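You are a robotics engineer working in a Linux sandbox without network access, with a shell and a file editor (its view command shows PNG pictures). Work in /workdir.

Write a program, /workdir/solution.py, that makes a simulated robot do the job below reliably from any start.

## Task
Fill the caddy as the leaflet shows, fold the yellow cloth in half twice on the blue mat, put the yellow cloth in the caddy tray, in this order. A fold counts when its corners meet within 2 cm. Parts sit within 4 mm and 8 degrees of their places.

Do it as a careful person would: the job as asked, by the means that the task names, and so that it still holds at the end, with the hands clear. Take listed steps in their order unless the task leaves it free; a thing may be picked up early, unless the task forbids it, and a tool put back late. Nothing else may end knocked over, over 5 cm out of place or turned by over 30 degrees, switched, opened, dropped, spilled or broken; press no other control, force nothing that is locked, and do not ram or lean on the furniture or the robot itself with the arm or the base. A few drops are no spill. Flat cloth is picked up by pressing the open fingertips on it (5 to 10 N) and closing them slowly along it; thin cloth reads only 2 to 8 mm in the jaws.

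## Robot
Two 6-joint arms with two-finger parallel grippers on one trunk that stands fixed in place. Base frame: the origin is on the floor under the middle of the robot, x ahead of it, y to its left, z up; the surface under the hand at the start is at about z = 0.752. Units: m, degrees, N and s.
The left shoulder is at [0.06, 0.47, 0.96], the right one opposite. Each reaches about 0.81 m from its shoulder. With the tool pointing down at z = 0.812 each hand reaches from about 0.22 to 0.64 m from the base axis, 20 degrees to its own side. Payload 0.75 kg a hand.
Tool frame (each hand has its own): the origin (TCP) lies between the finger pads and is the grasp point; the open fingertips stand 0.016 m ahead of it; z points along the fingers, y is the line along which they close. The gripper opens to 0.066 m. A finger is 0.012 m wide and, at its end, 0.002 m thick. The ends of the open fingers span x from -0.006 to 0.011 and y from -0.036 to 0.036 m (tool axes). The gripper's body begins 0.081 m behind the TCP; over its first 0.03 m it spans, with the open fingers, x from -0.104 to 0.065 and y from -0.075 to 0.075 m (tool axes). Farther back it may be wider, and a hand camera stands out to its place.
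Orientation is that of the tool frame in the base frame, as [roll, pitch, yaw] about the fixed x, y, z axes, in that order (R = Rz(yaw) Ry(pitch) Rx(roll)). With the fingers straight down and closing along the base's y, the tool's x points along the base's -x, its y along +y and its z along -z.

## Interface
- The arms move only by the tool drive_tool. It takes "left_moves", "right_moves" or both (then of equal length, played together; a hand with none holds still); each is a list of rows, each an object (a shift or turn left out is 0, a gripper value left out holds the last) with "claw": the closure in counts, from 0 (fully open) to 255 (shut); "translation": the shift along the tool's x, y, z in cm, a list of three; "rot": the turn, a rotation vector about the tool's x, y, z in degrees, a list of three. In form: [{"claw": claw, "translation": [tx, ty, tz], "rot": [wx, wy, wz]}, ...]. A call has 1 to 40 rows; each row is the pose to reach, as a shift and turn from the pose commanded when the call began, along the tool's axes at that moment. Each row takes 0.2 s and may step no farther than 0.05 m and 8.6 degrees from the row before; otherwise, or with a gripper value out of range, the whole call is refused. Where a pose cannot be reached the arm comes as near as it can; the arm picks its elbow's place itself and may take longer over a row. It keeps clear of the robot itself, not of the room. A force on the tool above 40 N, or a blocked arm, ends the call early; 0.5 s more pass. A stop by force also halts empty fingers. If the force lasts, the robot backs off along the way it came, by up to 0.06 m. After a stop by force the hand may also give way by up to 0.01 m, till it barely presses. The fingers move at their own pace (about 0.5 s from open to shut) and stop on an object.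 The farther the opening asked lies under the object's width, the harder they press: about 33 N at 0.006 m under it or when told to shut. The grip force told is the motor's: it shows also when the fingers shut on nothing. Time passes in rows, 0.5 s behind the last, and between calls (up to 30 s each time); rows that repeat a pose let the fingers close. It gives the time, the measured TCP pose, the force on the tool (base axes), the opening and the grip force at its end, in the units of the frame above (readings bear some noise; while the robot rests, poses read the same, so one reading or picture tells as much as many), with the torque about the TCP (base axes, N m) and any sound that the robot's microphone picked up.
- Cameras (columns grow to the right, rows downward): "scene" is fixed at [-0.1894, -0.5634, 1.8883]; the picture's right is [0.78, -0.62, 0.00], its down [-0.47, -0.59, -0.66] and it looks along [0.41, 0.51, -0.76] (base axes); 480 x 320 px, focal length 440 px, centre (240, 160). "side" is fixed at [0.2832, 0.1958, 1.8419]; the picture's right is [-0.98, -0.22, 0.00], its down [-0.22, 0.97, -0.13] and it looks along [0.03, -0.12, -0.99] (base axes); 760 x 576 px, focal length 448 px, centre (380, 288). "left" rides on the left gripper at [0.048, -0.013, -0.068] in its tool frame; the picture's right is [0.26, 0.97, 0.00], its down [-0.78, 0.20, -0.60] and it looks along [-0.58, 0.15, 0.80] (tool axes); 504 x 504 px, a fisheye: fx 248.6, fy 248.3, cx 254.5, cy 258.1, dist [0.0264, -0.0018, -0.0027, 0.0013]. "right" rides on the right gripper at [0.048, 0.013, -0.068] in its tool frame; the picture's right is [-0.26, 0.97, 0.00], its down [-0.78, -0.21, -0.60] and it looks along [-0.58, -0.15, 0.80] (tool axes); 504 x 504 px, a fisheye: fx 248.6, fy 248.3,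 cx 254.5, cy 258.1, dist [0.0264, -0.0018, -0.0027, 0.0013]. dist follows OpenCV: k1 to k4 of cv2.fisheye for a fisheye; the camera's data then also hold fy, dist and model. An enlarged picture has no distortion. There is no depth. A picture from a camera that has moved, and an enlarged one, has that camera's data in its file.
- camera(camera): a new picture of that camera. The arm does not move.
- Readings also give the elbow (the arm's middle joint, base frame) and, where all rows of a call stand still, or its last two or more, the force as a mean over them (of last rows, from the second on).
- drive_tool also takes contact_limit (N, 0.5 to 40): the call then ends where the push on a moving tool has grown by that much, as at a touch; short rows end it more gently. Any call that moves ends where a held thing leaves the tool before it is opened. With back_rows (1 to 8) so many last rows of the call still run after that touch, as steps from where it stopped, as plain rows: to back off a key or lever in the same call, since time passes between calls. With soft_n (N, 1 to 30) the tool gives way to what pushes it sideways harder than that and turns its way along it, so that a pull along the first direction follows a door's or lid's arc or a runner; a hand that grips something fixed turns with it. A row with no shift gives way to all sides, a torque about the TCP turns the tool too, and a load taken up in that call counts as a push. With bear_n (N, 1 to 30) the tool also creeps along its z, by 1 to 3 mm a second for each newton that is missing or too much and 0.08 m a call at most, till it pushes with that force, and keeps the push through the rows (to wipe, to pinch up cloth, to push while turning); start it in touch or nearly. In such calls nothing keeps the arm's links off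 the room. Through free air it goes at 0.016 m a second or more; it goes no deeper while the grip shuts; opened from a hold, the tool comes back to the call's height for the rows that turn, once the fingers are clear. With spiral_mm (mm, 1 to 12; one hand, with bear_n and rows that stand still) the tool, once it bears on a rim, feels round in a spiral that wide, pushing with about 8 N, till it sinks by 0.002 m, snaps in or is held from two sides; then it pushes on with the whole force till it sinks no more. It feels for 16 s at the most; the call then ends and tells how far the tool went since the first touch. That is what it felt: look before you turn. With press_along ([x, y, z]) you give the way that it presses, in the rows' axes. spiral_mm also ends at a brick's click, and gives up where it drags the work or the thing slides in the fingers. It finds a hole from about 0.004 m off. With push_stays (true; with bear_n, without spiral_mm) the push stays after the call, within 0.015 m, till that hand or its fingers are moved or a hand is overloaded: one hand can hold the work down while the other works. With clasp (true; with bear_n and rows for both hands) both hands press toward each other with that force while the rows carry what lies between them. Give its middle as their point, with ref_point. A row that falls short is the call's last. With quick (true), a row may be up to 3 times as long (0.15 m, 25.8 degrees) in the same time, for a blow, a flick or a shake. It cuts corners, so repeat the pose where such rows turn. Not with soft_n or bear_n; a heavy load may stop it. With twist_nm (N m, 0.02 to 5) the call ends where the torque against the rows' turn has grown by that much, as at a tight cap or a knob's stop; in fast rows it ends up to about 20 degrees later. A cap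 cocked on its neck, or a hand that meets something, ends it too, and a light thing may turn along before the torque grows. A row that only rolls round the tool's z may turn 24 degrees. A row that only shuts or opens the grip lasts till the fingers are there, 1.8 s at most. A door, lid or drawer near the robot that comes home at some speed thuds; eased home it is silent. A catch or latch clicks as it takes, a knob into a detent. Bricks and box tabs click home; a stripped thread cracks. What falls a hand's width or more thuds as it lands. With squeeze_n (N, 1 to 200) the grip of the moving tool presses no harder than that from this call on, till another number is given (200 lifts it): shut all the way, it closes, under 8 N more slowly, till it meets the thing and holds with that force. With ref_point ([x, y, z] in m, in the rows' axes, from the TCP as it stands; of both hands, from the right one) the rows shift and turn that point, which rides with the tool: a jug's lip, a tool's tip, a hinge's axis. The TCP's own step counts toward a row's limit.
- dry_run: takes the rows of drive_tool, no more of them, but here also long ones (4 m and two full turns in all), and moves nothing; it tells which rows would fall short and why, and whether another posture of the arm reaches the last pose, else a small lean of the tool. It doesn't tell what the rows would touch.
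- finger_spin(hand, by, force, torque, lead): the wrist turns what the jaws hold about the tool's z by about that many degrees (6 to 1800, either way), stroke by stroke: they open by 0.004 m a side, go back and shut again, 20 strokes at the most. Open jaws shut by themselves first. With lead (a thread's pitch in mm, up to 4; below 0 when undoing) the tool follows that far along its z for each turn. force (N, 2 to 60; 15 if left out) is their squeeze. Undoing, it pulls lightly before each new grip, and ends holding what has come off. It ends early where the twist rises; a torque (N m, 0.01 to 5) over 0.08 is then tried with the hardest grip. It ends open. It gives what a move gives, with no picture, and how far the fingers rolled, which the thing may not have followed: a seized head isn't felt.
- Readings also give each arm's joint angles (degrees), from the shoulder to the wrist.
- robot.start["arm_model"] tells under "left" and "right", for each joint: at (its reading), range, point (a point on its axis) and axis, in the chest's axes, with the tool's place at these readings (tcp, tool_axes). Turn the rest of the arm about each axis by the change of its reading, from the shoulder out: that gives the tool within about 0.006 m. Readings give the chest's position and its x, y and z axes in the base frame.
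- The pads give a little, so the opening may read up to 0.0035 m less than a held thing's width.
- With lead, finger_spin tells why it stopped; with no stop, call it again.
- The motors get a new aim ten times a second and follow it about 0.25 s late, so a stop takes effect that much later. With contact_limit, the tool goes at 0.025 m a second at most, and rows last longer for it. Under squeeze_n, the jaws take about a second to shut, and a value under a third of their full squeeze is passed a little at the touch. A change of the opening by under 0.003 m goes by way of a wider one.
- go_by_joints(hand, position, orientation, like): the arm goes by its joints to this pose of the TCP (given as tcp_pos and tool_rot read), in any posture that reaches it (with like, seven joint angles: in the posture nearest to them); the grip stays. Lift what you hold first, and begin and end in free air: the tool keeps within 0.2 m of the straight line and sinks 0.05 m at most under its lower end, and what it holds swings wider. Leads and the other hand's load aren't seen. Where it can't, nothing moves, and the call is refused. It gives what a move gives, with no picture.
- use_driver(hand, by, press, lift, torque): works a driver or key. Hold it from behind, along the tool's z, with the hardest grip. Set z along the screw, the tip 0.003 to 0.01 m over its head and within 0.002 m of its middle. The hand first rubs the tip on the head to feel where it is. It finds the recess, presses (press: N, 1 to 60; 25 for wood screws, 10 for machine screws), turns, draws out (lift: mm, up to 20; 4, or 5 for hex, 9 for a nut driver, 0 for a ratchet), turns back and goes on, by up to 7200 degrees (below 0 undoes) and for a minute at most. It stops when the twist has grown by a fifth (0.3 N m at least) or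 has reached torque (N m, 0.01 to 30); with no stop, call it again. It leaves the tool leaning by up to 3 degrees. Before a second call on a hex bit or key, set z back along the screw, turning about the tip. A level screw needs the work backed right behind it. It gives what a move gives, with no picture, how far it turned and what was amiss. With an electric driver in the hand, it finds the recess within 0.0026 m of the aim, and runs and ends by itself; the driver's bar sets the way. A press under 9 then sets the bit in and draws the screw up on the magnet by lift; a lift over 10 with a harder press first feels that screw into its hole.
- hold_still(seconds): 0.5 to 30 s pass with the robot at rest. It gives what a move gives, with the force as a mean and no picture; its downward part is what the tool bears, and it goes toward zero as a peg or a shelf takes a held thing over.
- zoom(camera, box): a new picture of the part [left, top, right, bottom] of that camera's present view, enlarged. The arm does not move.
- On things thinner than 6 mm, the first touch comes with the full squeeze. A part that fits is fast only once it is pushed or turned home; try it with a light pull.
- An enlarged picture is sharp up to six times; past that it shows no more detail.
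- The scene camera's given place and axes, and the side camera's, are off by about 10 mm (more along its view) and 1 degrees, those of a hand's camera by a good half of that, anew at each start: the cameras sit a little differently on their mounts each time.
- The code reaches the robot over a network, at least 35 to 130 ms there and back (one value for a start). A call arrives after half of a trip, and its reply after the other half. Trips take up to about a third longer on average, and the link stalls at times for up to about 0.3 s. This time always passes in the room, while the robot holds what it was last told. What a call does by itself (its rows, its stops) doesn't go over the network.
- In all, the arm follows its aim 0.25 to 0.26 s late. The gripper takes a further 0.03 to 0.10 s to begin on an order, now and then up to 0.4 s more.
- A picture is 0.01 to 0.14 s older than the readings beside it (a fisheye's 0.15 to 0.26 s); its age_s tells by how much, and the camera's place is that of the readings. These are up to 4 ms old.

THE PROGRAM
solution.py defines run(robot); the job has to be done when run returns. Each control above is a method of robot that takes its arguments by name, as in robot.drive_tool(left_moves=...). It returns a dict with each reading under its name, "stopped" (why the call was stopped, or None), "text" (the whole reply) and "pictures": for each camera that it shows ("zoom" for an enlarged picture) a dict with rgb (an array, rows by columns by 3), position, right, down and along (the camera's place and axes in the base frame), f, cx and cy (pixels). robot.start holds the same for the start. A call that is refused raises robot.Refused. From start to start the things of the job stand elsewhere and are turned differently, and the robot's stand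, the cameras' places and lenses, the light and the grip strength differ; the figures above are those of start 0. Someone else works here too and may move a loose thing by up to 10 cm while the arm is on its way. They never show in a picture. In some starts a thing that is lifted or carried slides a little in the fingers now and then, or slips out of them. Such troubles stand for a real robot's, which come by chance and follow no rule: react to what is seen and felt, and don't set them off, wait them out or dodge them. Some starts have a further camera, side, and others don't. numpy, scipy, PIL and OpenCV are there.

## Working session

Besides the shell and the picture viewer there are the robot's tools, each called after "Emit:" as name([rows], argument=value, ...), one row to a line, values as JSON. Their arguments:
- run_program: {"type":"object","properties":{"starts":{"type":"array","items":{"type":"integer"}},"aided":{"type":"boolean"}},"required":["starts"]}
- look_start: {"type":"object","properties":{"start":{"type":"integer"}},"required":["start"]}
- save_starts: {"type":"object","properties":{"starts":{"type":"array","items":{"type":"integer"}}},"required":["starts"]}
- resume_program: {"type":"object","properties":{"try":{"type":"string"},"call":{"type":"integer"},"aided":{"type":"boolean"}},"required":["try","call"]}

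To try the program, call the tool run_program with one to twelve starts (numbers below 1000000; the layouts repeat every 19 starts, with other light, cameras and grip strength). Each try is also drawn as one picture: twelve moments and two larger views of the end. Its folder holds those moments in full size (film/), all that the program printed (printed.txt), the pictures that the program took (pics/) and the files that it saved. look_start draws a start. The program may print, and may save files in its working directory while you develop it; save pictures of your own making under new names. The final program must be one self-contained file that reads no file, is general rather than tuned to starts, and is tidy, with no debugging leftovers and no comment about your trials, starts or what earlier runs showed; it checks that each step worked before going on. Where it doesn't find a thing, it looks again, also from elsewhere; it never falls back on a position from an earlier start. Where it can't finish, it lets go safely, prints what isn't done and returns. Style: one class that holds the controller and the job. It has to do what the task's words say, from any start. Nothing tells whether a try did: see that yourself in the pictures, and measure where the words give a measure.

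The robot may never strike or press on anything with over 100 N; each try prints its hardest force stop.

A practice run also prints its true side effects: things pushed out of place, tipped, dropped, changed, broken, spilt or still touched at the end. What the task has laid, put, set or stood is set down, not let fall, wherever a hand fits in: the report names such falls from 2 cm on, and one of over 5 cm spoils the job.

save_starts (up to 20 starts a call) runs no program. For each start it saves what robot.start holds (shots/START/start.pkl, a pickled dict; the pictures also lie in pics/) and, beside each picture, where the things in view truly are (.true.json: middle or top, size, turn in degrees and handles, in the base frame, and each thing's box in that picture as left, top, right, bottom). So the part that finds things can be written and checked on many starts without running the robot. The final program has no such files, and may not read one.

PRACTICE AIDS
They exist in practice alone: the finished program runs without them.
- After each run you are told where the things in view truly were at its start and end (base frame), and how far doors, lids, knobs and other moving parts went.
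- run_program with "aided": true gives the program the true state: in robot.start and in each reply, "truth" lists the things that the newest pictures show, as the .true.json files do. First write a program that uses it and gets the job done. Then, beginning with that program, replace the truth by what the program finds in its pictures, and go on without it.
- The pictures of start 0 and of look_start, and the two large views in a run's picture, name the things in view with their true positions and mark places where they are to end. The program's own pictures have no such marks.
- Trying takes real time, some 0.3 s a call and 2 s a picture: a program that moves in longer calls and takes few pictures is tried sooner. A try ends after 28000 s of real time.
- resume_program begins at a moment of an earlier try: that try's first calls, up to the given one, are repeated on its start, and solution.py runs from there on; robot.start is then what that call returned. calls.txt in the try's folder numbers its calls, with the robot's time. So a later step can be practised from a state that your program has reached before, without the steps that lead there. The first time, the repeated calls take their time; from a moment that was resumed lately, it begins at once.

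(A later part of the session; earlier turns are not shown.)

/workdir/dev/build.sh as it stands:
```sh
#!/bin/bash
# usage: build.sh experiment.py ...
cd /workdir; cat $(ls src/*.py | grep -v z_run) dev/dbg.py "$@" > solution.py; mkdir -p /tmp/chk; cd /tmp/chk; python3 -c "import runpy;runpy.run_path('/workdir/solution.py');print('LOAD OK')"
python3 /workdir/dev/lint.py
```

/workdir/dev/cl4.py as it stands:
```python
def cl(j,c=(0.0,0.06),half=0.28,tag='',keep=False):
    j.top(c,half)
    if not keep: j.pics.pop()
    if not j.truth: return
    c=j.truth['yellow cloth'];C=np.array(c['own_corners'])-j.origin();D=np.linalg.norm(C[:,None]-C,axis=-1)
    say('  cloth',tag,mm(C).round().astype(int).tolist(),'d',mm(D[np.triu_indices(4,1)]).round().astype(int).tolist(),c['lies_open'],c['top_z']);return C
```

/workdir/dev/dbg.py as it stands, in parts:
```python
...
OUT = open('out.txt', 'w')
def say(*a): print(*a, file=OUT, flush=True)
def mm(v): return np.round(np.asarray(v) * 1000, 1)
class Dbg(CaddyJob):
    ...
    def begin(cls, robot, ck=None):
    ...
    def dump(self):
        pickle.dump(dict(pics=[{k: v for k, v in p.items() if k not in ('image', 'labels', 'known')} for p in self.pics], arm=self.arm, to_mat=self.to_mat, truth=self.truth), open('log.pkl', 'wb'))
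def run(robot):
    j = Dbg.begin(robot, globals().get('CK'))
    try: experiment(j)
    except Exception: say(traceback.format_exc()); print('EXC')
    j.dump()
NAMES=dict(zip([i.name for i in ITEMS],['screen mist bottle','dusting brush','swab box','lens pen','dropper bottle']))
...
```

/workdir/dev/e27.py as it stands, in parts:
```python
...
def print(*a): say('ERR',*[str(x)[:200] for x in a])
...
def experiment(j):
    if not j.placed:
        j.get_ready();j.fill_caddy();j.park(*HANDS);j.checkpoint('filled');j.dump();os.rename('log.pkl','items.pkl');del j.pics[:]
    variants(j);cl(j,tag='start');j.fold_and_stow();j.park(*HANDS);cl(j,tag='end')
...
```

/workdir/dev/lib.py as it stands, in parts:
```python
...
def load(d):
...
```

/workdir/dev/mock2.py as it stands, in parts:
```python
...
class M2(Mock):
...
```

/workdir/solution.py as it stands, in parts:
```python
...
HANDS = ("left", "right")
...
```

```bash
cd /workdir && cat src/f_cloth.py src/h_spread.py
```

```text
    # Handling cloth

    def tip(self, hand):
        position, axes = self.pose(hand)
        return position + TIP_AHEAD * axes[:, 2]

    def yaw(self, hand):
        return wrap(heading(self.pose(hand)[1][:, 1]) - 90)

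    def tip_pose(self, hand, point, yaw):
        """The tool pose with the fingertips at a point, leaning no more than the reach needs."""
        for tilt in range(85):
            axes = frame(yaw, tilt, self.outward(hand, point))
            if np.linalg.norm(point - (WRIST_BEHIND + TIP_AHEAD) * axes[:, 2] - self.shoulder(hand)) < WRIST_REACH:
                return point - TIP_AHEAD * axes[:, 2], axes
        raise RuntimeError(f"the {hand} hand cannot reach {np.round(point, 3)}")

    def within_reach(self, hand, pose):
        """A pose, drawn level towards the shoulder as far as the arm's length demands."""
        wrist = pose[0] - WRIST_BEHIND * pose[1][:, 2] - self.shoulder(hand)
        excess = np.linalg.norm(wrist[:2]) - np.sqrt(0.592 ** 2 - wrist[2] ** 2)
        return pose[0] - at(unit(wrist[:2]) * max(excess, 0), 0), pose[1]

    def follow_apart(self, paths, **options):
        """Follow way points unless they would bring the hands together."""
        poses = self.spaced(paths, 0.02)
        count = len(next(iter(poses.values())))
        least = min(hands_apart(*map(self.pose, HANDS)) - 0.002, 0.003)
        if any(hands_apart(*both) < least for both in zip(*[poses.get(hand, [self.pose(hand)] * count) for hand in HANDS])):
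            raise RuntimeError("the hands would meet")
        return self.follow(paths, **options)

    def travel(self, hand, pose, clear=0.895, **options):
        """Go to a pose by way of a height that is clear of what stands on the table."""
        position, axes = self.pose(hand)
        way = [self.within_reach(hand, (at(p, clear), r)) for p, r in ((position, axes), pose) if p[2] < clear - 0.005]
        if np.linalg.norm((position - pose[0])[:2]) < 0.04:
            way = []
        if not self.follow_apart({hand: way + [pose]}, **options):
            raise RuntimeError(f"the {hand} hand was held up")

    def look_at(self, hand, xy, height, yaw=None):
        """A picture of a spot on the table from an open hand, its camera at some height."""
        yaw = self.outward(hand, xy) if yaw is None else yaw
        for tilt in range(0, 60, 2):
            axes = frame(yaw, tilt, self.outward(hand, xy))
            sight = axes @ SIGHT
            position = at(xy, MAT_TOP) - sight * height / -sight[2] - axes @ self.arm[hand].eye
            if np.linalg.norm(position - WRIST_BEHIND * axes[:, 2] - self.shoulder(hand)) < WRIST_REACH:
                break
        self.travel(hand, (position, axes), rest=2, gap=FULL_GAP)
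        return self.look(hand)

    def holds(self, hand):
        return self.grip + 0.0006 < self.gap(hand) < 0.012

    def scoop_poses(self, hand, pin, inward, yaw, gaps, layers):
        """Tool poses at several openings with one fingertip on the cloth at a point and the other on the ground before it."""
        thickness, most = self.stack[layers]
        rolls = np.minimum(np.arctan2(thickness, gaps), np.radians(most))
        points, yaw = self.obstacles(None), yaw + wrap(heading(inward) + 90 - yaw, 180)
        toward = yaw + 180 * (abs(wrap(yaw - self.outward(hand, pin))) > 90)
        for tilt in range(25):
            poses = []
            for gap, roll in zip(gaps, rolls):
                axes = rot(roll * at(along(heading(inward) - 90), 0)) @ frame(yaw, tilt, toward)
                poses.append((pin + gap / 2 * at(-inward * np.cos(roll), np.sin(roll)) - TIP_AHEAD * axes[:, 2], axes))
            if all(np.linalg.norm(pose[0] - WRIST_BEHIND * pose[1][:, 2] - self.shoulder(hand)) < WRIST_REACH + 0.007
                   and hand_distance(points, pose, gap) > 0.001 for pose, gap in zip(poses, gaps)):
                return poses
        return None

    def scoop(self, hand, rim, inward, yaw, inside=0.024, layers=1, force=7):
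        """Pin the cloth with one fingertip and slide the other against its rim; tells if it is held."""
        gaps = np.maximum((inside + 0.01) * np.r_[np.linspace(1, 0, 9), 0, 0], self.grip)
        for slant in (0, 15, -15, 30, -30, 40, -40):
            way = along(heading(inward) + slant)
            poses = self.scoop_poses(hand, at(rim + (inward + way) / 2 * inside, ground(rim, self.caddy)), way, yaw, gaps, layers)
            if poses:
                break
        else:
            return False
        above = raised(poses[0], 0.025)
        self.travel(hand, above, gap=gaps[0], rest=1)
        self.settle({hand: above}, 0.002)
        way = [raised(poses[0], height) for height in (0.018, 0.011, 0.007, 0.004, 0.001, 0.001)]
        self.drive({hand: self.joint_path(hand, way + [raised(pose, 0.001) for pose in poses])},
                   np.r_[np.full(6, gaps[0]), gaps], np.r_[0, 0, 0, 0, force / 2, force + 0.3 * (np.arange(12) % 2)])
        self.follow({hand: [raised(self.pose(hand), 0.015)]}, pace=0.008, gap=self.grip, rest=1)
        return self.holds(hand)

    def carry(self, ways, **options):
        """Take the fingertips that hold the cloth through way points, each a position and a yaw."""
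        self.carry_poses({hand: [self.tip_pose(hand, np.asarray(point, float), yaw) for point, yaw in way]
                          for hand, way in ways.items()}, **options)

    def carry_poses(self, paths, **options):
        if not self.follow_apart(paths, **options) or not all(self.holds(hand) for hand in paths):
            raise RuntimeError("the cloth slipped or caught")

    def release(self, sweeps, gap=0.028):
        """Open some hands, sweep each level by some way, and lift them off the cloth."""
        self.jaws(sweeps, gap, 2)
        self.follow({hand: [self.within_reach(hand, (self.pose(hand)[0] + at(sweep * np.ones(2), height), self.pose(hand)[1]))
                            for height in (0.003, 0.06)] for hand, sweep in sweeps.items()}, pace=0.015)

    def put_cloth_down(self):
        """Let go of the cloth, laying it on the mat if it is in the air, and take the hands back."""
        for hand in sorted(HANDS, key=self.holds):
            if self.holds(hand):
                point = self.tip(hand)
                if not self.holds(HANDS[hand == "left"]) and (point[2] > 0.8 or point[1] < -MAT_HALF):
                    high = max(point[2], 0.95)
                    self.follow({hand: [self.tip_pose(hand, spot, self.yaw(hand)) for spot in (
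                        at(point, high), np.array([-0.1, 0, high]), np.array([-0.05, 0.02, 0.785]))]})
                    self.cloth_at = np.array([-0.05, 0.02])
                self.release({hand: 0})
            self.park(hand)

    # Spreading the cloth

    def find_cloth(self, height=0.38):
        """A picture of the whole cloth from above, and its outline."""
        for spot in (self.cloth_at, (-0.02, 0.12), (0.02, 0.3), (-0.03, -0.25), (-0.1, 0.05)):
            self.cloth_at = np.array(spot)
            for _ in range(3):
                hand = HANDS[int(self.cloth_at[1] < -0.04)]
                self.make_room(hand)
                picture = self.look_at(hand, self.cloth_at, height, 0)
                rim = cloth_outline(picture)
                if not len(rim):
                    break
                self.cloth_at, before = (rim.min(0) + rim.max(0)) / 2, self.cloth_at
                if np.linalg.norm(self.cloth_at - before) < 0.07:
                    return picture, rim
        raise RuntimeError("the yellow cloth was not found")

    def take_tip(self, hand, xy, away, yaw=None, beside=0.0):
        """Look closely at a tip of the cloth that points some way and scoop it up, or the edge beside it; tells if it is held."""
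        yaw = self.outward(hand, xy) if yaw is None else yaw
        for inside in (0.024, 0.028, 0.032):
            picture = self.look_at(hand, xy, 0.17, yaw)
            xy, inward, _ = tip_near(picture, xy, away, 0.045)
            rim = xy
            if beside:
                rim, inward, _ = tip_near(picture, xy - beside * away, along(heading(away) - 80), 0.8 * beside)
            if self.scoop(hand, rim, inward, yaw, inside):
                return True
        return False

    def draw_out(self, xy, away, goal):
        """Draw a tip of the cloth low over the table to a goal with the left hand, which pulls the edges behind it straight."""
        self.make_room("left")
        if not self.take_tip("left", xy, away, -60):
            raise RuntimeError("a tip of the cloth could not be taken")
        start, end = self.tip("left"), at(goal, MAT_TOP + 0.01)
        inward = 55 if goal[1] < 0.05 else -30
        self.carry({"left": [(start + share * (end - start) + height * UP, inward - 90) for share, height in (
            (0.15, 0.045), (0.8, 0.045), (1, 0))]}, pace=0.025, rest=1)
        self.release({"left": -0.015 * along(inward)})
        self.cloth_at = goal + 0.2 * along(inward)

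    def near_right(self):
        """A place on the mat where both hands can take a corner."""
        return self.shoulder("right")[:2] + [0.275, 0.49]

    def take_any_tip(self, picture, rim, attempt):
        """Take the cloth into the left hand by a tip that is sharp and near, another one at each attempt."""
        tips = []
        for away in along(np.arange(0, 360, 30)).T:
            xy, inward, angle = tip_near(picture, rim[np.argmax(rim @ away)], away, 0.01)
            reach = np.linalg.norm(xy - self.shoulder("left")[:2])
            if reach < 0.63 and all(np.linalg.norm(xy - other[1]) > 0.03 for other in tips):
                tips.append((angle / 180 + 15 * max(reach - 0.55, 0), xy, -inward))
        tips.sort(key=lambda tip: tip[0])
        return any(self.take_tip("left", *tips[(attempt + k) % len(tips)][1:]) for k in range(min(len(tips), 2)))

    def fetch(self, picture, rim, attempt):
        """Pinch the cloth where it lies with the nearer hand and lay it on the near side of the mat."""
        spots = rim.mean(0) + disc(0.12, 0.015)
        spots = spots[on_cloth(picture, spots[:, None] + disc(0.025, 0.0125)).all(1)]
        hand = HANDS[int(rim[:, 1].mean() < 0)]
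        self.make_room(hand)
        for xy in sorted(spots, key=lambda spot: np.linalg.norm(spot - self.shoulder(hand)[:2]))[attempt % 3::3][:6]:
            yaw = self.outward(hand, xy)
            if self.scoop(hand, xy - 0.015 * along(yaw + 90), along(yaw + 90), yaw, 0.035):
                self.carry({hand: [(at(xy, 1.12), yaw), ((-0.08, -0.08, 1.12), yaw), ((-0.08, 0, 0.9), yaw),
                                   ((-0.08, 0.08, 0.79), yaw)]})
                self.cloth_at = np.array([-0.08, 0.02])
                return self.release({hand: 0})

    def span(self):
        return np.linalg.norm(self.tip("left") - self.tip("right"))

    @staticmethod
    def pair(y, span, *stations):
        """Way points for both hands side by side; a station is their x, their z and how far they are turned inward."""
        return {hand: [((x, y + SIDE[hand] * span / 2, z), -SIDE[hand] * turn) for x, z, turn in stations] for hand in HANDS}

    def hanging_length(self):
        """How far the cloth hangs down from the left hand, as the right one sees it."""
        self.move("right", np.array([-0.17, -0.36, 0.92]), frame(70, 20), rest=2, gap=FULL_GAP)
        picture, top = self.snap("right"), self.tip("left")
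        parts = blobs(cloth_mask(picture["image"]), 200)
        if not parts:
            raise RuntimeError("the cloth does not hang from the left hand")
        way = rays(picture, outline(parts[0])[0])
        reach = way[:, :2] @ (top - picture["eye"])[:2] / (way[:, :2] ** 2).sum(1)
        return np.clip(top[2] - (picture["eye"][2] + reach * way[:, 2]).min(), 0.15, 0.4)

    def stretch(self, y, most):
        """Lift the cloth with both hands and part them to a span, or until it is taut; gives their span."""
        lifted = {hand: [(self.tip(hand) + 0.08 * UP, -SIDE[hand] * 90)] for hand in HANDS}
        for span in most - np.array([0.045, 0.02, 0]):
            ways = self.pair(y, span, (-0.12, 1.07, 90))
            self.carry({hand: lifted.pop(hand, []) + way for hand, way in ways.items()}, rest=1)
            if span - self.span() > 0.012:
                return self.span() - 0.005
        return most

    def trail(self, y, span, drop, end):
        """Draw the cloth that hangs from both hands onto the mat, away from the robot."""
        x, z = -0.2, MAT_TOP + drop
        self.cloth_at = np.array([-0.05, y])
        self.carry(self.pair(y, span, (x, 1.07, 90), (x, z + 0.008, 90)), rest=2)
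        self.carry(self.pair(y, span, (x + 0.07, z - 0.03, 90), (x + 0.16, z - 0.1, 90), (end, 0.84, 90)), pace=0.025, rest=1)

    def lay_down(self, y, span):
        """Lower the held edge behind the part that lies on the mat, and let go of it."""
        self.carry(self.pair(y, span, (0.02, 0.775, 90)))
        self.release(dict.fromkeys(HANDS, 0))

    def spread(self, picture, rim, attempt):
        """Take the cloth hand over hand by its lowest corners; gives the places of two neighbouring ones, or None."""
        self.make_room("left")
        if not self.take_any_tip(picture, rim, attempt):
            return self.fetch(picture, rim, attempt)
        start, way = self.shoulder("right")[:2] + [0.29, 0.37], along(72)
        self.carry({"left": [(self.tip("left") + 0.25 * UP, -30), (at(start, 1.2), -30)]}, rest=1)
        drop = self.hanging_length()
        self.cloth_at = start + 0.2 * way
        self.carry({"left": [(at(start + ahead * way, MAT_TOP + height), -30) for ahead, height in (
            (0, drop + 0.012), (0.09, drop - 0.03), (0.19, drop - 0.1), (drop + 0.04, 0.03))]}, pace=0.025)
        if drop < 0.28:
            return self.release({"left": 0})
        # Held by two opposite corners, the cloth would hang with the other two on top of each other.
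        by_corner = drop > 0.37
        xy = tip_near(self.look_at("right", start + 0.07 * way, 0.27), start, -way, 0.25)[0]
        if not self.take_tip("right", xy, -way, beside=0.055 * by_corner):
            raise RuntimeError("the cloth's lowest corner could not be taken")
        span = drop - 0.025 - 0.035 * by_corner
        y = max(FOLD_Y, span / 2 - 0.115)
        span = self.stretch(y, span)
        self.trail(y, span, 0.24, 0.06)
        self.lay_down(y, span)
        rim = self.find_cloth()[1]
        goal = self.near_right() if by_corner else np.array([-0.15, 0.13])
        self.draw_out(rim[np.argmin(rim[:, 0])], along(180), goal)
        rim = self.find_cloth()[1]
        return [rim[np.argmax(rim @ along(way))] for way in ((105, -135) if by_corner else (150, -100))]
```

```bash
cd /workdir && cat src/i_fold.py; cat dev/mock2.py
```

```text
    # Folding the cloth

    def fold_once(self, ends):
        """Take the near corners, draw the cloth out flat and lay them on the other two; tells if it came to that."""
        for hand, xy in zip(HANDS, ends):
            if not self.take_tip(hand, xy, along(140 * SIDE[hand]), -135 * SIDE[hand]):
                raise RuntimeError("a corner of the cloth could not be taken")
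        span = self.stretch(FOLD_Y, CORNER_SPAN)
        self.trail(FOLD_Y, span, 0.28, 0.1)
        self.carry(self.pair(FOLD_Y, span, (0.055, 0.857, 100), (0.01, 0.862, 110)), pace=0.02, rest=2)
        self.trailing = tips = [tip_near(self.look(hand), np.array([-0.14, FOLD_Y + SIDE[hand] * CLOTH_SIDE / 2]),
                                         along(135 * SIDE[hand]), 0.1) for hand in HANDS]
        edge = tips[0][0] - tips[1][0]
        if span < CORNER_SPAN - 0.015 or abs(np.linalg.norm(edge) - CLOTH_SIDE) > 0.018 or any(abs(tip[2] - 92) > 20 for tip in tips):
            self.lay_down(FOLD_Y, span)
            return False
        turn = heading(edge) - 90
        inward = {hand: along(turn - 45 * SIDE[hand]) for hand in HANDS}
        goals = {hand: (at(tip[0] + 0.016 * inward[hand], MAT_TOP + 0.008), turn - 135 * SIDE[hand]) for hand, tip in zip(HANDS, tips)}
        self.carry({hand: [(goal + at(back * along(turn), height), yaw + SIDE[hand] * short) for back, height, short in (
            (0.07, 0.08, 10), (0.025, 0.04, 0), (0, 0, 0))] for hand, (goal, yaw) in goals.items()}, pace=0.018, rest=1)
        self.settle({hand: self.tip_pose(hand, *goal) for hand, goal in goals.items()}, 0.0015)
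        self.release({hand: -self.fold_sweep * way for hand, way in inward.items()})
        self.cloth_at = (tips[0][0] + tips[1][0]) / 2 + CLOTH_SIDE / 4 * along(turn)
        return True

    def folded(self, picture, rim, folds):
        """The cloth's four corners if it lies as a neat rectangle of the size that some folds give, else None."""
        corners = four_corners(rim)
        sides = np.linalg.norm(corners - np.roll(corners, -1, 0), axis=1)
        self.measured = sides, misshape(rim, corners)
        if np.abs(sides - CLOTH_SIDE / np.tile([folds, 2], 2)).max() < 0.03 and misshape(rim, corners) < 0.025:
            return corners
        return None

    def take_side(self, hand, ends, layers, way):
        """Scoop up all layers on the hand's own side of the folded cloth, some way from its near end; gives the side's heading."""
        yaw, side = heading(ends[1] - ends[0]), SIDE[hand]
        self.make_room(hand)
        for inside in (0.032, 0.036):
            picture = self.look_at(hand, ends.mean(0), 0.2, 0)
            ends = np.array([tip_near(picture, xy, along(yaw + side * turn), 0.04)[0] for xy, turn in zip(ends, (135, 45))])
            yaw = heading(ends[1] - ends[0])
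            spot, out = ends[0] + way * along(yaw), along(yaw + side * 90)
            rim = (cloth_outline(picture) - spot) @ np.array([along(yaw), out]).T
            spot = spot + out * rim[(np.abs(rim) < [0.008, 0.03]).all(1), 1].max(initial=-0.01)
            if self.scoop(hand, spot, -out, yaw, inside, layers):
                return yaw
        raise RuntimeError("the folded cloth could not be taken")

    def fold_again(self, corners):
        """Lay the left end of the folded strip on its right end."""
        first, last = self.take_side("left", corners[[0, 3]], 2, self.fold_way), heading(corners[2] - corners[1])
        start, yaw = self.tip("left"), self.yaw("left")
        end = at(corners[1] + (self.fold_way - 0.005) * along(last) + 0.024 * along(last + 90), MAT_TOP + 0.012)
        self.carry({"left": [(start + share * (end - start) + height * UP, yaw + share * (last - first)) for share, height in (
            (0.1, 0.05), (0.3, 0.095), (0.5, 0.11), (0.7, 0.095), (0.9, 0.05), (1, 0))]}, pace=0.02, rest=1)
        self.settle({"left": self.tip_pose("left", end, yaw + last - first)}, 0.002, 2)
        self.release({"left": 0.025 * along(last - 90)})
        self.cloth_at = corners[1:3].mean(0) + CLOTH_SIDE / 4 * along(last + 90)

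    def tray(self):
        """The middle of the tray's floor and the caddy's heading."""
        origin, axes = self.caddy
        return origin[:2] + axes[:2, :2] @ TRAY_MIDDLE, heading(axes[:, 0])

    def stow(self, corners):
        """Lift the folded cloth by its open side and draw it over the tray's rim onto its floor."""
        first, (middle, last) = self.take_side("right", corners[[1, 2]], 4, self.stow_way), self.tray()
        start, axes = self.tip("right"), self.pose("right")[1]
        turned_axes = rot(UP * np.radians(last - first)) @ axes
        goal = middle + (self.stow_way - CLOTH_SIDE / 4) * along(last)
        way = [(at(start[:2] + ahead * along(first - 90), z), axes) for ahead, z in ((0.005, 0.8), (0.035, 0.84))]
        way += [(at(goal + ahead * along(last - 90), z), turned_axes) for ahead, z in (
            (-0.06, 0.845), (0, 0.84), (0.026, 0.81), (0.042, 0.782), (0.047, 0.766))]
        self.carry_poses({"right": [(point - TIP_AHEAD * held[:, 2], held) for point, held in way]}, pace=0.018, rest=1)
        self.release({"right": 0.018 * along(last - 90)}, 0.024)
        self.cloth_at = middle

    def fold_and_stow(self):
        """Work on the cloth step by step, each chosen by a new look at it, until it lies folded twice in the tray."""
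        folds = rounds = 0
        for attempt in range(self.attempts):
            try:
                picture, rim = self.find_cloth(0.3 if folds else 0.38)
                corners = self.folded(picture, rim, folds) if folds else None
                if corners is None:
                    folds, rounds = 0, rounds + 1
                    ends = [rim[np.argmax(rim @ along(way))] for way in (150, -150)]
                    reach = {hand: np.linalg.norm(ends[1] - self.shoulder(hand)[:2]) for hand in HANDS}
                    apart = reach["right"] < 0.61 and ends[0][1] - ends[1][1] > 0.22
                    if rounds <= 2 and not apart and reach["left"] < 0.6:
                        self.draw_out(ends[1], along(-125), self.near_right())
                        continue
                    if rounds > 4 or not apart:
                        rounds, ends = 2, self.spread(picture, rim, attempt)
                    if ends and self.fold_once(ends):
                        folds, rounds = 1, 2
                elif folds == 1:
                    self.fold_again(corners)
                    folds = 2
                elif np.linalg.norm(corners.mean(0) - self.tray()[0]) > 0.03:
                    self.stow(corners)
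                else:
                    return
            except (RuntimeError, self.robot.Refused) as trouble:
                print(trouble)
                self.put_cloth_down()
        raise RuntimeError("the cloth does not lie folded twice in the tray")
from mock import *
CaddyJob.grip=0.0;CaddyJob.stack={1:(0.0027,3),2:(0.0054,13),4:(0.011,35)};CaddyJob.fold_sweep=0.015;CaddyJob.fold_way=0.056;CaddyJob.stow_way=0.0725;CaddyJob.attempts=6
class M2(Mock):
    robot=SimpleNamespace(Refused=KeyError)
    def drive(s,paths,*a,**k):
        r=super().drive(paths,*a,**k);s.low('apart',hands_apart(s.pose('left'),s.pose('right')));return r
    def draw_out(s,xy,away,goal):
        super().draw_out(xy,away,goal);w=55 if goal[1]<0.05 else -30;B=goal-0.016*along(w);s.poly=B+np.array([[0,0],0.29*along(w-22),0.4*along(w),0.29*along(w+18)]) if xy[1]>0.2 or w>0 else np.array([B,B+0.29*along(-56),[0.1,0.0],[0.04,0.2]])
    def low(s,k,v):
        if v<s.worst.get(k,(9e9,))[0]: s.worst[k]=(round(float(v),3),'.'.join(dict.fromkeys(f.name for f in traceback.extract_stack()[2:-1] if f.name not in('drive','play','follow','follow_apart','carry_poses','<genexpr>'))))
    def fold_once(s,e):
        r=super().fold_once(e);s.poly=rect(-0.142,0.003,FOLD_Y-0.145,FOLD_Y+0.145,s.skew);return r
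    def fold_again(s,c):
        super().fold_again(c);s.poly=rect(-0.142,0.003,FOLD_Y-0.145,FOLD_Y,s.skew)
    def stow(s,c):
        super().stow(c);s.poly=rect(-0.1375,0.0075,-0.3825,-0.2375)
    def hanging_length(s):
        s.move("right",np.array([-0.17,-0.36,0.92]),frame(70,20),rest=2,gap=FULL_GAP);T=s.shoulder('right')[:2]+[0.31,0.44];s.poly=T+np.array([[0,0],0.07*along(30),0.3*along(65),0.3*along(80),0.07*along(115)]);return s.drop
    def trail(s,y,span,drop,end):
        CaddyJob.trail(s,y,span,drop,end);s.poly=np.array([[-0.08,y],[0.05,y-0.17],[0.05,y+0.17]]) if drop<0.25 else rect(end-0.242,end+0.05,y-0.145,y+0.145,s.skew)
    def put_cloth_down(s):
        print("  in",[f.name for f in traceback.extract_tb(sys.exc_info()[2])][:5]);super().put_cloth_down()
if __name__=='__main__':
  for shift,drop,skew in(((0,0),0.36,4),((0,0.05),0.4,-4),((-0.05,-0.05),0.3,5),((-0.05,0.05),0.39,0)):
    for what in 'fs':
      j=M2(np.array(shift));j.robot=M2.robot;j.drop=drop;j.skew=skew;j.cloth_at=np.array([0.05,0.3])
      try:
        j.poly=np.array([[0,0.376],[0.008,0.272],[0.193,0.209],[0.197,0.414]])
        if what=='f': j.fold_and_stow()
        else: j.fold_once(j.spread(*j.find_cloth(),0))
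        print('ok',what,round(j.t))
      except Exception as e: print("FAIL",e,[f.name for f in traceback.extract_tb(sys.exc_info()[2])][:6])
      print(shift,{k:v for k,v in j.worst.items() if v[0]<dict(room=0.004,apart=0.02,J6=12,J7=25).get(k,0.003)})
```

```bash
cd /workdir && python3 - <<'E'
s=open('dev/dbg.py').read()
s=s.replace("def say(*a): print(*a, file=OUT, flush=True)","def say(*a): OUT.write(' '.join(map(str, a)) + '\\n'); OUT.flush()")
s=s.replace("""    j = Dbg.begin(robot, globals().get('CK'))
    try: experiment(j)
    except Exception: say(traceback.format_exc()); print('EXC')
    j.dump()""","""    j = None
    try: j = Dbg.begin(robot, globals().get('CK')); experiment(j)
    except Exception: say(traceback.format_exc()[-1800:])
    try: j.dump()
    except Exception: say(traceback.format_exc()[-600:])""")
open('dev/dbg.py','w').write(s)
E
rm -rf runs/036_*; dev/build.sh dev/cl4.py dev/e27.py; cat dev/mock.py; ls shots | head -30; cat src/g_items.py
```

```text
LOAD OK
name? glob 1612
from lib import *
import copy,traceback
L0=pickle.load(open('runs/031_start2/ck_fold1.pkl','rb'))
VIEW=dict(rgb=np.zeros((504,504,3),np.uint8),f=248.6,fy=248.3,cx=254.5,cy=258.1,dist=[0.0264,-0.0018,-0.0027,0.0013],model='fisheye')
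PIX=np.stack(np.meshgrid(np.arange(504),np.arange(504)),-1)
def rect(x0,x1,y0,y1,a=0):
    P=np.array([[x0,y1],[x0,y0],[x1,y0],[x1,y1]]);c=P.mean(0);return c+(P-c)@rot(UP*np.radians(a))[:2,:2].T
class Mock(CaddyJob):
    def __init__(s,shift):
        s.__dict__.update(copy.deepcopy({k:v for k,v in L0.items() if k!='pics'}));s.placed=list(ITEMS);s.to_mat=(s.to_mat[0],s.to_mat[1]-at(shift,0))
        s.now={'stopped':None,'left_finger_gap':0.066,'right_finger_gap':0.066};s.t=0;s.worst={};s.tag=''
        for h in HANDS: s.arm[h].view=VIEW;s.arm[h].q=s.posture(h,*s.park_pose(h))
    def low(s,k,v):
        if v<s.worst.get(k,(9e9,))[0]: s.worst[k]=(round(float(v),3),[f.name for f in traceback.extract_stack()[2:-3]][-4:])
    def drive(s,paths,gaps=None,pushes=None,**o):
        n=len(next(iter(paths.values())));s.t+=0.2*n+0.6;pts=s.obstacles(None)
        for h,P in paths.items():
            for a,b in zip([s.arm[h].q]+P,P):
                A,B=s.true_pose(h,a),s.true_pose(h,b)
                s.low('step',0.05-np.linalg.norm(A[0]-B[0]));s.low('turn',8.6-np.degrees(np.linalg.norm(turn_of(A[1]@B[1].T))));s.low('J6',np.degrees(b[4]));s.low('J7',175-abs(np.degrees(b[5])))
                s.low('room',hand_distance(pts,B[:2],s.gap(h)))
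            s.arm[h].q=P[-1]
            if gaps is not None: s.now[h+'_finger_gap']=max(gaps[n-1],0.002)
        s.low('hands',np.linalg.norm((s.pose('left')[0]-0.1*s.pose('left')[1][:,2])-(s.pose('right')[0]-0.1*s.pose('right')[1][:,2])))
        return True
    def jaws(s,hands,gap,rows=1,**o):
        for h in hands: s.now[h+'_finger_gap']=gap
    def learn_pose(s,p): pass
    def hanging_length(s):
        s.move("right",np.array([-0.17,-0.36,0.92]),frame(70,20),rest=2,gap=FULL_GAP);s.poly=np.array([[-0.07,-0.1],[0,0.2],[-0.14,0.1]]);return s.drop
    def trail(s,y,span,drop,end):
        super().trail(y,span,drop,end);s.poly=np.array([[-0.11,y],[0.05,y-0.17],[0.05,y+0.17]]) if drop<0.25 else rect(end-0.242,end+0.05,y-0.145,y+0.145,s.skew)
    def snap(s,camera,box=None):
        p=dict(VIEW,camera=camera,gap=s.gap(camera));s.place_eye(p,*s.pose(camera));xy=on_plane(p,PIX,0.754)
        M=np.zeros((1400,1400),np.float32);cv2.fillPoly(M,[np.rint(s.poly*1000+700).astype(int)],1)
        m=sample(M,xy*1000+700)[...,None];p['image']=(m*[170,140,30]+(1-m)*MAT_COLOUR).astype(np.float32);return p
if __name__=='__main__':
  for shift,drop,skew in(((0,0),0.36,4),((0,0.05),0.4,-4),((-0.05,-0.05),0.22,5),((-0.05,0.05),0.3,0)):
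    j=Mock(np.array(shift));j.drop=drop;j.skew=skew
    try:
        j.poly=np.array([[0,0.376],[0.008,0.272],[0.193,0.209],[0.197,0.414]]);j.spread(*j.find_cloth((0.05,0.3)),0)
        p,rim=j.find_cloth((-0.05,0.03));C=j.near_corners(p,rim);r=j.fold_once(C);j.poly=rect(-0.142,0.003,-0.165,0.125,skew)
        C=j.folded((-0.07,-0.02),(0.29,0.145));j.fold_again(C);j.poly=rect(-0.142,0.003,-0.165,-0.02,skew)
        C=j.folded((-0.07,-0.09),(0.145,0.145));j.pat('right',C[1]+[0.022,0.022],45);j.pat('right',C[1:3].mean(0)+[0,0.02],90);j.stow(C);j.poly=rect(-0.14,0.005,-0.38,-0.24)
        j.fetch(*j.find_cloth((-0.065,-0.31),0.3),0);j.now['left_finger_gap']=0.002;j.put_cloth_down();print('ok',r,round(j.t))
    except Exception: print(traceback.format_exc()[-900:])
    print(shift,j.worst)
0
1
10
1000
1001
1002
1003
11
12
13
14
15
16
17
18
19
2
20
21
22
23
24
25
26
27
28
29
3
4
5

    # Finding the caddy and the items

    def close_up(self, hand, point, half):
        """An enlarged picture of what lies within some distance of a point."""
        picture = dict(self.arm[hand].view, camera=hand)
        self.place_eye(picture, *self.pose(hand))
        size = min(picture["f"] * np.arctan2(half, np.linalg.norm(point - picture["eye"])), 190)
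        middle = np.clip(project(picture, point), size, picture["rgb"].shape[0] - size)
        return self.snap(hand, np.r_[middle - size, middle + size])

    def make_room(self, hand):
        """Take the other hand back to its own side."""
        other = HANDS[hand == "left"]
        if np.linalg.norm(self.pose(other)[0] - self.park_pose(other)[0]) > 0.03:
            self.park(other)

    def socket(self, item):
        origin, axes = self.caddy
        return at(origin[:2] + axes[:2, :2] @ item.socket, SOCKET_FLOOR), axes

    def locate_caddy(self):
        self.make_room("right")
        for x, y, yaw in ((-0.03, -0.27, 40), (-0.05, -0.33, 0), (-0.03, -0.22, 70), (-0.08, -0.4, 20), (-0.06, -0.15, 40)):
            picture = self.look_at("right", np.array([x, y]), 0.38, yaw)
            score, pose = find_caddy(picture)
            if self.caddy is not None:
                guesses = [turned(self.caddy, yaw) for yaw in range(-9, 10, 3)]
                score, pose = max((score, pose), fit_caddy(picture, guesses, 0.024), key=lambda one: one[0])
            if score > 0.5 - 0.03 * len(self.placed):
                self.caddy = pose
                return picture
        raise RuntimeError("the caddy was not found")

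    def in_socket(self, picture, item):
        """Whether a picture shows an item standing at the bottom of its socket."""
        socket = self.socket(item)
        shifts = np.concatenate([level_shifts(0.003, 0.0015) + height * UP for height in np.arange(-0.002, 0.032, 0.002)])
        score, pose = match(picture, item, socket, shifts, BAR_TOP, 0.002, 0.3)
        return score > 0.3 and match(picture, item, socket, level_shifts(0.003, 0.001), BAR_TOP, 0.002, 0.3)[0] > 0.85 * score

    def note_items(self, picture, least=0.55):
        """Note where a picture shows the loose items; gives the names of those that it shows."""
        found = {item.name: find_item(picture, item, self.caddy) for item in ITEMS if item not in self.placed}
        found = {name: pose for name, (score, pose) in found.items() if score > least}
        self.seen.update(found)
        return set(found)

    def survey(self, wanted, near=None):
        """Look over the table, first near a place and then from more sides, until the wanted items have been seen."""
        views = [("left", -0.08, 0.27, -60), ("left", -0.05, 0.12, 0), ("left", -0.02, 0.33, 10), ("left", -0.12, 0.36, -100),
                 ("right", -0.05, -0.1, 40), ("right", -0.03, -0.3, 0), ("right", -0.1, -0.4, 70), ("right", 0.08, -0.3, 90)]
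        if near is not None:
            views.sort(key=lambda view: np.linalg.norm(view[1:3] - near[:2]))
        missing = {item.name for item in wanted}
        for least in (0.55, 0.38):
            for hand, x, y, yaw in views:
                self.make_room(hand)
                picture = self.look_at(hand, np.array([x, y]), 0.38, yaw)
                missing -= self.note_items(picture, least)
                if hand == "left" and y > 0.2:
                    self.heap = np.pad(cloth_outline(picture, 0.765)[::4], ((0, 0), (0, 1)), constant_values=0.79)
                if not missing:
                    return
        raise RuntimeError(f"the {min(missing)} was not found")

    def obstacles(self, item, caddy=True):
        """Points on all that stands on the table, but for one item."""
        things = [(other, self.socket(other) if other in self.placed else self.seen.get(other.name))
                  for other in ITEMS if other is not item] + [(CADDY, self.caddy)] * caddy
        return np.concatenate([np.ones((1, 3))] + [pose[0] + shape.edges[::5, :3] @ pose[1].T
                                                   for shape, pose in things if pose is not None])

    # Planning how to hold an item

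    def reaches(self, hand, pose, reach=0.59):
        if np.linalg.norm(pose[0] - WRIST_BEHIND * pose[1][:, 2] - self.shoulder(hand)) > reach:
            return False
        try:
            q = self.posture(hand, *pose)
        except RuntimeError:
            return False
        return q[4] > 0.2 and abs(q[5]) < 2.6

    def best_hold(self, hand, item, pose, grasp, gap, lift=0.05):
        """The tool's pose that holds an item at a place with the most room round the hand, and that room."""
        points, options = self.obstacles(item), [(-1, None, -1)]
        for turn in np.arange(0, 360 if is_upright(pose) else 1, 90 if item.square else 15):
            hold = compose(turned(pose, turn), inverse(grasp))
            twist = abs(wrap(heading(hold[1][:, 1]) - 90 - self.outward(hand, pose[0])))
            if twist < 135 and self.reaches(hand, hold) and self.reaches(hand, raised(hold, lift), 0.595):
                room = hand_distance(points, hold, gap)
                options.append((min(room, 0.014) - 2.5e-5 * twist, hold, room))
        return max(options, key=lambda option: option[0])[1:]

    def grasp_of(self, item, tilt):
        """An item's pose in the tool's axes. A steep tilt is for one that lies, so the fingertips stay off the table."""
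        axes, lean = frame(0, tilt), np.radians(90 - abs(tilt))
        back = TIP_AHEAD - (item.width / 2 - 0.002 - 0.006 * np.sin(lean)) / np.cos(lean) if abs(tilt) > 45 else 0
        return inverse((min(item.grip, 0.05 if abs(tilt) == 90 else 1) * UP - back * axes[:, 2], axes))

    def plan_grasp(self, hand, item, goal):
        """How a hand can take an item so as to leave it at a goal: the tool's pose, its opening and the grasp."""
        pose = self.seen[item.name]
        tilts = range(0, 25, 3) if is_upright(pose) else (55, -50) if is_upright(goal) else (-90, 90)
        for least, spare in ((0.005, 0.022), (0.003, 0.014), (0.0005, 0.009)):
            for tilt in tilts:
                grasp, gap = self.grasp_of(item, tilt), 2 * item.radius + spare
                first, last = ((p[0], p[1] * [-1, -1, 1]) if tilt > 45 and not is_upright(p) else p for p in (pose, goal))
                hold, room = self.best_hold(hand, item, first, grasp, gap, 0.07)
                if room > least and self.best_hold(hand, item, last, grasp, item.width + 0.008)[1] > least:
                    return hold, gap, grasp
        return None

    def free_spot(self, item, hands=HANDS):
        """A free place on the mat within easy reach of some hands."""
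        spots = disc(0.22, 0.01)
        spots = spots[np.abs(spots).max(1) < MAT_HALF - 0.035]
        room = np.linalg.norm(spots[:, None] - np.r_[self.obstacles(item), self.heap][:, :2], axis=-1).min(1)
        far = np.max([np.linalg.norm(spots - self.shoulder(hand)[:2], axis=1) for hand in hands], 0)
        wide = 0.07 if is_upright(self.seen.get(item.name, self.caddy)) else 0.11
        return spots[np.argmin(far + 5 * np.maximum(wide - room, 0))]

    def next_step(self, item):
        """The hand that is to move an item next, and where to."""
        pose, yaw = self.seen[item.name], heading(self.caddy[1][:, 0])
        relay = standing(self.free_spot(item), yaw, MAT_TOP)
        nearest = sorted(HANDS, key=lambda hand: np.linalg.norm(pose[0] - self.shoulder(hand)))
        steps = [("right", self.socket(item))] * bool(is_upright(pose)) + [(hand, relay) for hand in nearest]
        if not is_upright(pose):
            steps += [(hand, lying(item, relay[0], self.outward(hand, relay[0]) + turn, MAT_TOP, 0.05))
                      for hand in nearest for turn in (95, -95)]
        for hand, goal in steps:
            if self.plan_grasp(hand, item, goal):
                return hand, goal
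        return None, None

    # Moving items

    def aim_at(self, hand, item, goal):
        """Go over an item and look at it closely, following it if it has been moved; tells if it is there."""
        for _ in range(3):
            pose, plan = self.seen[item.name], self.plan_grasp(hand, item, goal)
            if plan is None:
                return False
            middle = pose[0] + 0.55 * item.height * pose[1][:, 2]
            if is_upright(pose):
                self.travel(hand, raised(plan[0], item.height - item.grip + TIP_AHEAD + 0.012), gap=plan[1], rest=2)
                picture = self.look(hand)
            else:
                picture = self.look_at(hand, middle[:2], 0.22)
            self.note_items(picture)
            if np.linalg.norm(self.seen[item.name][0] - pose[0]) < 0.006:
                score, pose = fit_resting(self.close_up(hand, middle, 0.06), item, [self.seen[item.name]])
                self.seen[item.name] = pose
                if score < 0.36:
                    del self.seen[item.name]
                return score >= 0.36
        return False

    def pick(self, hand, item, goal):
        """Take an item; tells if it is held."""
        self.make_room(hand)
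        plan = self.aim_at(hand, item, goal) and self.plan_grasp(hand, item, goal)
        if not plan:
            return False
        hold, gap, self.grasp = plan
        pose = self.seen.pop(item.name)
        above = raised(hold, item.height - item.grip + TIP_AHEAD + 0.008 if is_upright(pose) else 0.04)
        self.travel(hand, above, gap=gap, rest=1)
        self.settle({hand: above}, 0.002)
        self.follow({hand: [hold]}, pace=0.015, rest=1)
        self.settle({hand: hold}, tries=2)
        self.jaws([hand], 0, rows=5)
        self.jaws([hand], 0, rows=2)
        if abs(self.gap(hand) - item.width) > 0.006:
            self.let_go(hand, item)
            return False
        self.grasp = compose(inverse(self.pose(hand)), pose)[0] * [1, 0, 1], self.grasp[1]
        return True

    def let_go(self, hand, item):
        """Open the fingers and lift them clear of an item."""
        self.jaws([hand], max(2 * item.radius + 0.008, self.gap(hand) + 0.004), rows=4)
        position, axes = self.pose(hand)
        height = item.height - item.grip + TIP_AHEAD + 0.012
        for back in (0, 0.02, 0.04):
            end = position + height * UP - at(back * along(self.outward(hand, position)), 0), axes
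            if self.reaches(hand, end, 0.597):
                break
        self.follow({hand: [(position + height * 0.7 * UP, axes), end]}, pace=0.015, rest=1)

    def check_grasp(self, hand, item):
        """Measure how an item sits in the fingers; gives the picture, or None if the item is gone."""
        if self.gap(hand) < 0.005:
            return None
        foot, axes = compose(self.pose(hand), self.grasp)
        picture = self.close_up(hand, foot + 0.5 * item.grip * axes[:, 2], 0.06)
        if self.grasp[1][0, 2] < 0.6:
            self.last_fit = picture, fit_held(picture, item, self.grasp)
            self.grasp = self.last_fit[1][1]
        picture["known"] = [(item, compose(picture["tool"], self.grasp))] + [(other, self.socket(other)) for other in self.placed]
        return picture

    def carried_room(self, item, pose, points):
        """The room round the hand and the item in it, which may slide some way down."""
        foot, axes = compose(pose, self.grasp)
        spine = foot + np.linspace(0, item.height, 5)[:, None] * axes[:, 2]
        high = points[points[:, 2] > spine[:, 2].min() - 0.03]
        beside = np.linalg.norm(high[:, None, :2] - spine[:, :2], axis=-1).min(initial=1) - item.radius * (1.4 if item.square else 1)
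        return min(beside, hand_distance(points, pose, item.width))

    def bring(self, hand, item, end):
        """Carry the held item to a pose of the tool, low over the table and round what stands there."""
        start, points = self.pose(hand), np.r_[self.obstacles(item, caddy=False), self.heap]
        low = start[0][2] + 0.018 + 0.02 * (ground(start[0], self.caddy) == SOCKET_FLOOR)
        bends = (start[0] + end[0])[:2] / 2 + disc(0.27, 0.03)
        bends = bends[(bends[:, 0] > min(start[0][0], -0.17)) & (bends[:, 0] < 0.15) & (bends[:, 1] < max(start[0][1], 0.4))]
        lengths = sum(np.linalg.norm(bends - pose[0][:2], axis=1) ** 1.05 for pose in (start, end))
        for z in (max(low, end[0][2]), start[0][2] + 0.15):
            first, last = (at(start[0], z), start[1]), (at(end[0], z), end[1])
            least = min(0.015, *(self.carried_room(item, pose, points) - 0.0015 for pose in (first, last)))
            for bend in bends[np.argsort(lengths)[:120]]:
                way = [first, (at(bend, z), start[1]), last]
                if all(self.reaches(hand, pose, 0.597) for pose in way) and all(
                        self.carried_room(item, pose, points) > least
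                        for pose in self.spaced({hand: way}, 0.012)[hand] if pose[0][2] > z - 0.002):
                    return self.follow({hand: way + [end]}, pace=0.025, rest=2)
        return self.follow({hand: [raised(start, 0.02), end]}, pace=0.02, rest=2)

    def hold_for(self, hand, item, goal):
        """The tool's pose that stands the held item upright at a goal, with the hand's present heading."""
        yaw = heading(compose(self.pose(hand), self.grasp)[1][:, 0])
        yaw -= wrap(yaw - heading(goal[1][:, 0]), 90) * item.square
        return compose(standing(goal[0], yaw, goal[0][2]), inverse(self.grasp))

    def put_down(self, hand, item, goal):
        """Set the held item down on the mat."""
        if not is_upright(goal) and compose(self.pose(hand), self.grasp)[1][2, 0] < 0:
            goal = goal[0], goal[1] * [-1, -1, 1]
        hold = self.best_hold(hand, item, goal, self.grasp, item.width + 0.008, 0.02)[0]
        if hold is None:
            raise RuntimeError(f"the {item.name} cannot be set down")
        if not is_upright(compose(self.pose(hand), self.grasp)):
            self.follow({hand: [raised(self.pose(hand), 0.06)]}, pace=0.02)
        self.bring(hand, item, raised(hold, 0.018 + 0.02 * (abs(self.grasp[1][0, 2]) > 0.6)))
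        if is_upright(goal) and self.check_grasp(hand, item):
            hold = self.hold_for(hand, item, goal)
        if self.gap(hand) < 0.005:
            return
        self.follow({hand: [raised(hold, 0.005)]}, pace=0.008, rest=1)
        self.settle({hand: raised(hold, 0.005)}, 0.002, 2)
        self.drive({hand: self.joint_path(hand, [raised(hold, height) for height in (0.003, 0.001, 0, 0, 0)])},
                   pushes=[0, 0, 0.5, 1, 1])
        self.seen[item.name] = goal
        self.let_go(hand, item)

    def enter_socket(self, item):
        """Carry the item in the right hand over the tray to its socket and start it in; gives the tool's final pose."""
        hand, depth = "right", BAR_TOP - SOCKET_FLOOR
        hold = self.best_hold(hand, item, self.socket(item), self.grasp, item.width + 0.008)[0]
        if hold is None:
            return None
        self.bring(hand, item, (hold[0] + (depth + 0.011) * UP - 0.07 * self.caddy[1][:, 0], hold[1]))
        for nudge in [None, 0, 0] + [0.0018 * along(yaw) for yaw in (0, 120, 240, 60, 180, 300)]:
            if np.ndim(nudge) == 0:
                picture = self.check_grasp(hand, item)
                if picture is None:
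                    return None
                score, pose = fit_caddy(picture, [self.caddy], 0.006, 0.08)
                self.caddy_score = score
                if score < 0.35:
                    return None
                self.caddy = pose
            hold = self.hold_for(hand, item, self.socket(item))
            if not self.reaches(hand, raised(hold, depth + 0.008), 0.598) or hand_distance(self.obstacles(item), hold, item.width) < 0:
                return None
            if nudge is None:
                self.follow({hand: [(at(self.pose(hand)[0], hold[0][2] + depth + 0.009), hold[1]), raised(hold, depth + 0.008)]}, pace=0.02, rest=2)
                continue
            aim = hold[0] + at(nudge * np.ones(2), 0), hold[1]
            self.follow({hand: [raised(aim, depth + 0.004)]}, pace=0.008, rest=1)
            self.settle({hand: raised(aim, depth + 0.003)}, 0.0008)
            self.follow({hand: [raised(aim, depth - 0.008)]}, pace=0.003, rest=2)
            if self.pose(hand)[0][2] - hold[0][2] < depth - 0.004:
                return hold
            self.follow({hand: [raised(aim, depth + 0.004)]}, pace=0.008, rest=2)
        return None

    def insert(self, item):
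        """Set the item in the right hand into its socket, or else back on the mat, and look at the outcome."""
        hand, hold = "right", self.enter_socket(item)
        if hold is not None:
            self.follow({hand: [hold]}, pace=0.006, rest=1)
            self.drive({hand: self.joint_path(hand, [hold] * 3)}, pushes=[1, 2, 2])
            self.let_go(hand, item)
            if self.in_socket(self.close_up(hand, self.socket(item)[0] + 0.6 * item.height * UP, 0.06), item):
                return True
        elif self.gap(hand) > 0.005:
            self.put_down(hand, item, standing(self.free_spot(item), heading(self.caddy[1][:, 0]), MAT_TOP))
        return self.in_socket(self.locate_caddy(), item)

    def fill_caddy(self):
        """Bring the items into their sockets in the leaflet's order; the left hand passes them on by way of the mat."""
        self.locate_caddy()
        self.survey(ITEMS)
        for item in ITEMS:
            hand = "left"
            for _ in range(12):
                if item.name not in self.seen:
                    self.survey([item], self.pose(hand)[0])
                hand, goal = self.next_step(item)
                if hand is None:
                    del self.seen[item.name]
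                    hand = "left"
                elif not self.pick(hand, item, goal):
                    continue
                elif goal[0][2] != SOCKET_FLOOR:
                    self.put_down(hand, item, goal)
                elif self.insert(item):
                    self.placed.append(item)
                    break
            else:
                raise RuntimeError(f"the {item.name} is not in its socket")
```

```bash
cd /workdir && cat dev/lib.py && cat > dev/smoke.py <<'E'
"""exercise the debug wrappers offline: python3 dev/smoke.py cl4.py e27.py"""
import sys,os
from mock2 import *
import mock2
start=pickle.load(open('/workdir/shots/0/start.pkl','rb'))
ns=dict(vars(mock2))
class M3(M2):
    def drive(s,*a,**k):
        r=super().drive(*a,**k);s.now['time_s']=s.t;return r
    def snap(s,camera,box=None):
        if camera in HANDS: return super().snap(camera,box)
        return dict(start['pictures'][camera],camera=camera)
ns['CaddyJob']=M3
src=''.join(open('/workdir/dev/'+f).read() for f in ['dbg.py']+sys.argv[1:])
j0=M3(np.zeros(2))
os.makedirs('/tmp/chk/x_start114',exist_ok=True);os.chdir('/tmp/chk/x_start114')
exec(src,ns)
j=ns['Dbg'].__new__(ns['Dbg']);j.__dict__.update(j0.__dict__);j.robot=M2.robot;j.drop=0.36;j.skew=2;j.cloth_at=np.array([0.05,0.3])
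j.fixed={k:v for k,v in start['pictures'].items() if k not in HANDS}
j.now.update(time_s=0,text='',**{h+k:0 for h in HANDS for k in('_gripper_force','_force')})
j.poly=np.array([[0,0.376],[0.008,0.272],[0.193,0.209],[0.197,0.414]])
ns['experiment'](j);ns['print']('x');j.dump()
sys.stdout.write(open('out.txt').read()[-2500:])
# fake robot: the real class up to its first move
import runpy
g=runpy.run_path('/workdir/solution.py')
class R:
    Refused=KeyError
    def drive_tool(s,**k): raise SystemError('first move')
r=R();r.start=start;g['run'](r);sys.stdout.write(open('out.txt').read()[-200:])
E
cd /workdir && PYTHONPATH=dev python3 dev/smoke.py cl4.py e27.py 2>&1 | tail -40 | cut -c1-220
```

```text
import sys,glob,pickle,os
sys.path.insert(0,'/workdir/dev')
from mont import mont
exec(''.join(open(f).read() for f in sorted(glob.glob('/workdir/src/*.py'))))
np.set_printoptions(precision=2,suppress=True,linewidth=200)
def last(s): return sorted(glob.glob(f'/workdir/runs/*_start{s}'))[-1]
def load(d):
    if isinstance(d,int): d=last(d)
    L=pickle.load(open(d+'/log.pkl','rb'))
    for p in L['pics']: p['image']=cv2.GaussianBlur(p['rgb'].astype(np.float32),(0,0),0.8)
    for h,k in(('right',2),('left',4)):
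        if not hasattr(L['arm'][h],'gain'): p=L['pics'][k];L['arm'][h].gain=MAT_COLOUR/np.median(p['image'][mat_mask(p['image'])],0)
    for p in L['pics']:
        if p['camera'] in HANDS: p['image']*=L['arm'][p['camera']].gain;p['labels']=colour_labels(p['image'])
    j=CaddyJob.__new__(CaddyJob);j.arm=L['arm'];j.to_mat=L['to_mat'];j.pics=L['pics'];j.truth=L['truth']
    return j
def bgr(p,g=0.8): return np.ascontiguousarray((255*(p['rgb'][...,::-1]/255.)**g).astype('uint8'))

NAMES=['screen mist bottle','dusting brush','swab box','lens pen','dropper bottle']
def draw(p,shape,pose,im=None,k=1,col=(0,255,255),floor=0):
    if im is None: im=cv2.resize(bgr(p),None,fx=k,fy=k,interpolation=cv2.INTER_CUBIC)
    for u in project(p,contour(p,shape,pose,floor)[0]): cv2.circle(im,tuple(np.rint(((u+.5)*k-.5)*8).astype(int)),8,col,-1,cv2.LINE_AA,3)
    return im
PAL=np.array([[128,128,128],[255,100,0],[255,255,255],[0,0,255],[0,0,0],[0,200,0],[0,140,255],[200,0,160]],np.uint8)
Traceback (most recent call last):
  File "/workdir/dev/smoke.py", line 3, in <module>
    from mock2 import *
  File "/workdir/dev/mock2.py", line 1, in <module>
    from mock import *
  File "/workdir/dev/mock.py", line 1, in <module>
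    from lib import *
  File "/workdir/dev/lib.py", line 3, in <module>
    from mont import mont
  File "/workdir/dev/mont.py", line 1, in <module>
    import cv2,numpy as np,sys
ModuleNotFoundError: No module named 'cv2'
```

```bash
cd /workdir && python3 dev/smoke.py cl4.py e27.py 2>&1 | tail -40 | cut -c1-220
```

```text
'edge_fit'
  in ['fold_and_stow', 'fc', 'find_cloth', 'look_at', 'look']
'edge_fit'
  in ['fold_and_stow', 'fc', 'find_cloth', 'look_at', 'look']
'edge_fit'
  in ['fold_and_stow', 'fc', 'find_cloth', 'look_at', 'look']
'edge_fit'
  in ['fold_and_stow', 'fc', 'find_cloth', 'look_at', 'look']
'edge_fit'
  in ['fold_and_stow', 'fc', 'find_cloth', 'look_at', 'look']
'edge_fit'
  in ['fold_and_stow', 'fc', 'find_cloth', 'look_at', 'look']
'edge_fit'
  in ['fold_and_stow', 'fc', 'find_cloth', 'look_at', 'look']
'edge_fit'
  in ['fold_and_stow', 'fc', 'find_cloth', 'look_at', 'look']
Traceback (most recent call last):
  File "/workdir/dev/smoke.py", line 22, in <module>
    ns['experiment'](j);ns['print']('x');j.dump()
    ~~~~~~~~~~~~~~~~^^^
  File "<string>", line 127, in experiment
  File "<string>", line 1569, in fold_and_stow
RuntimeError: the cloth does not lie folded twice in the tray
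```

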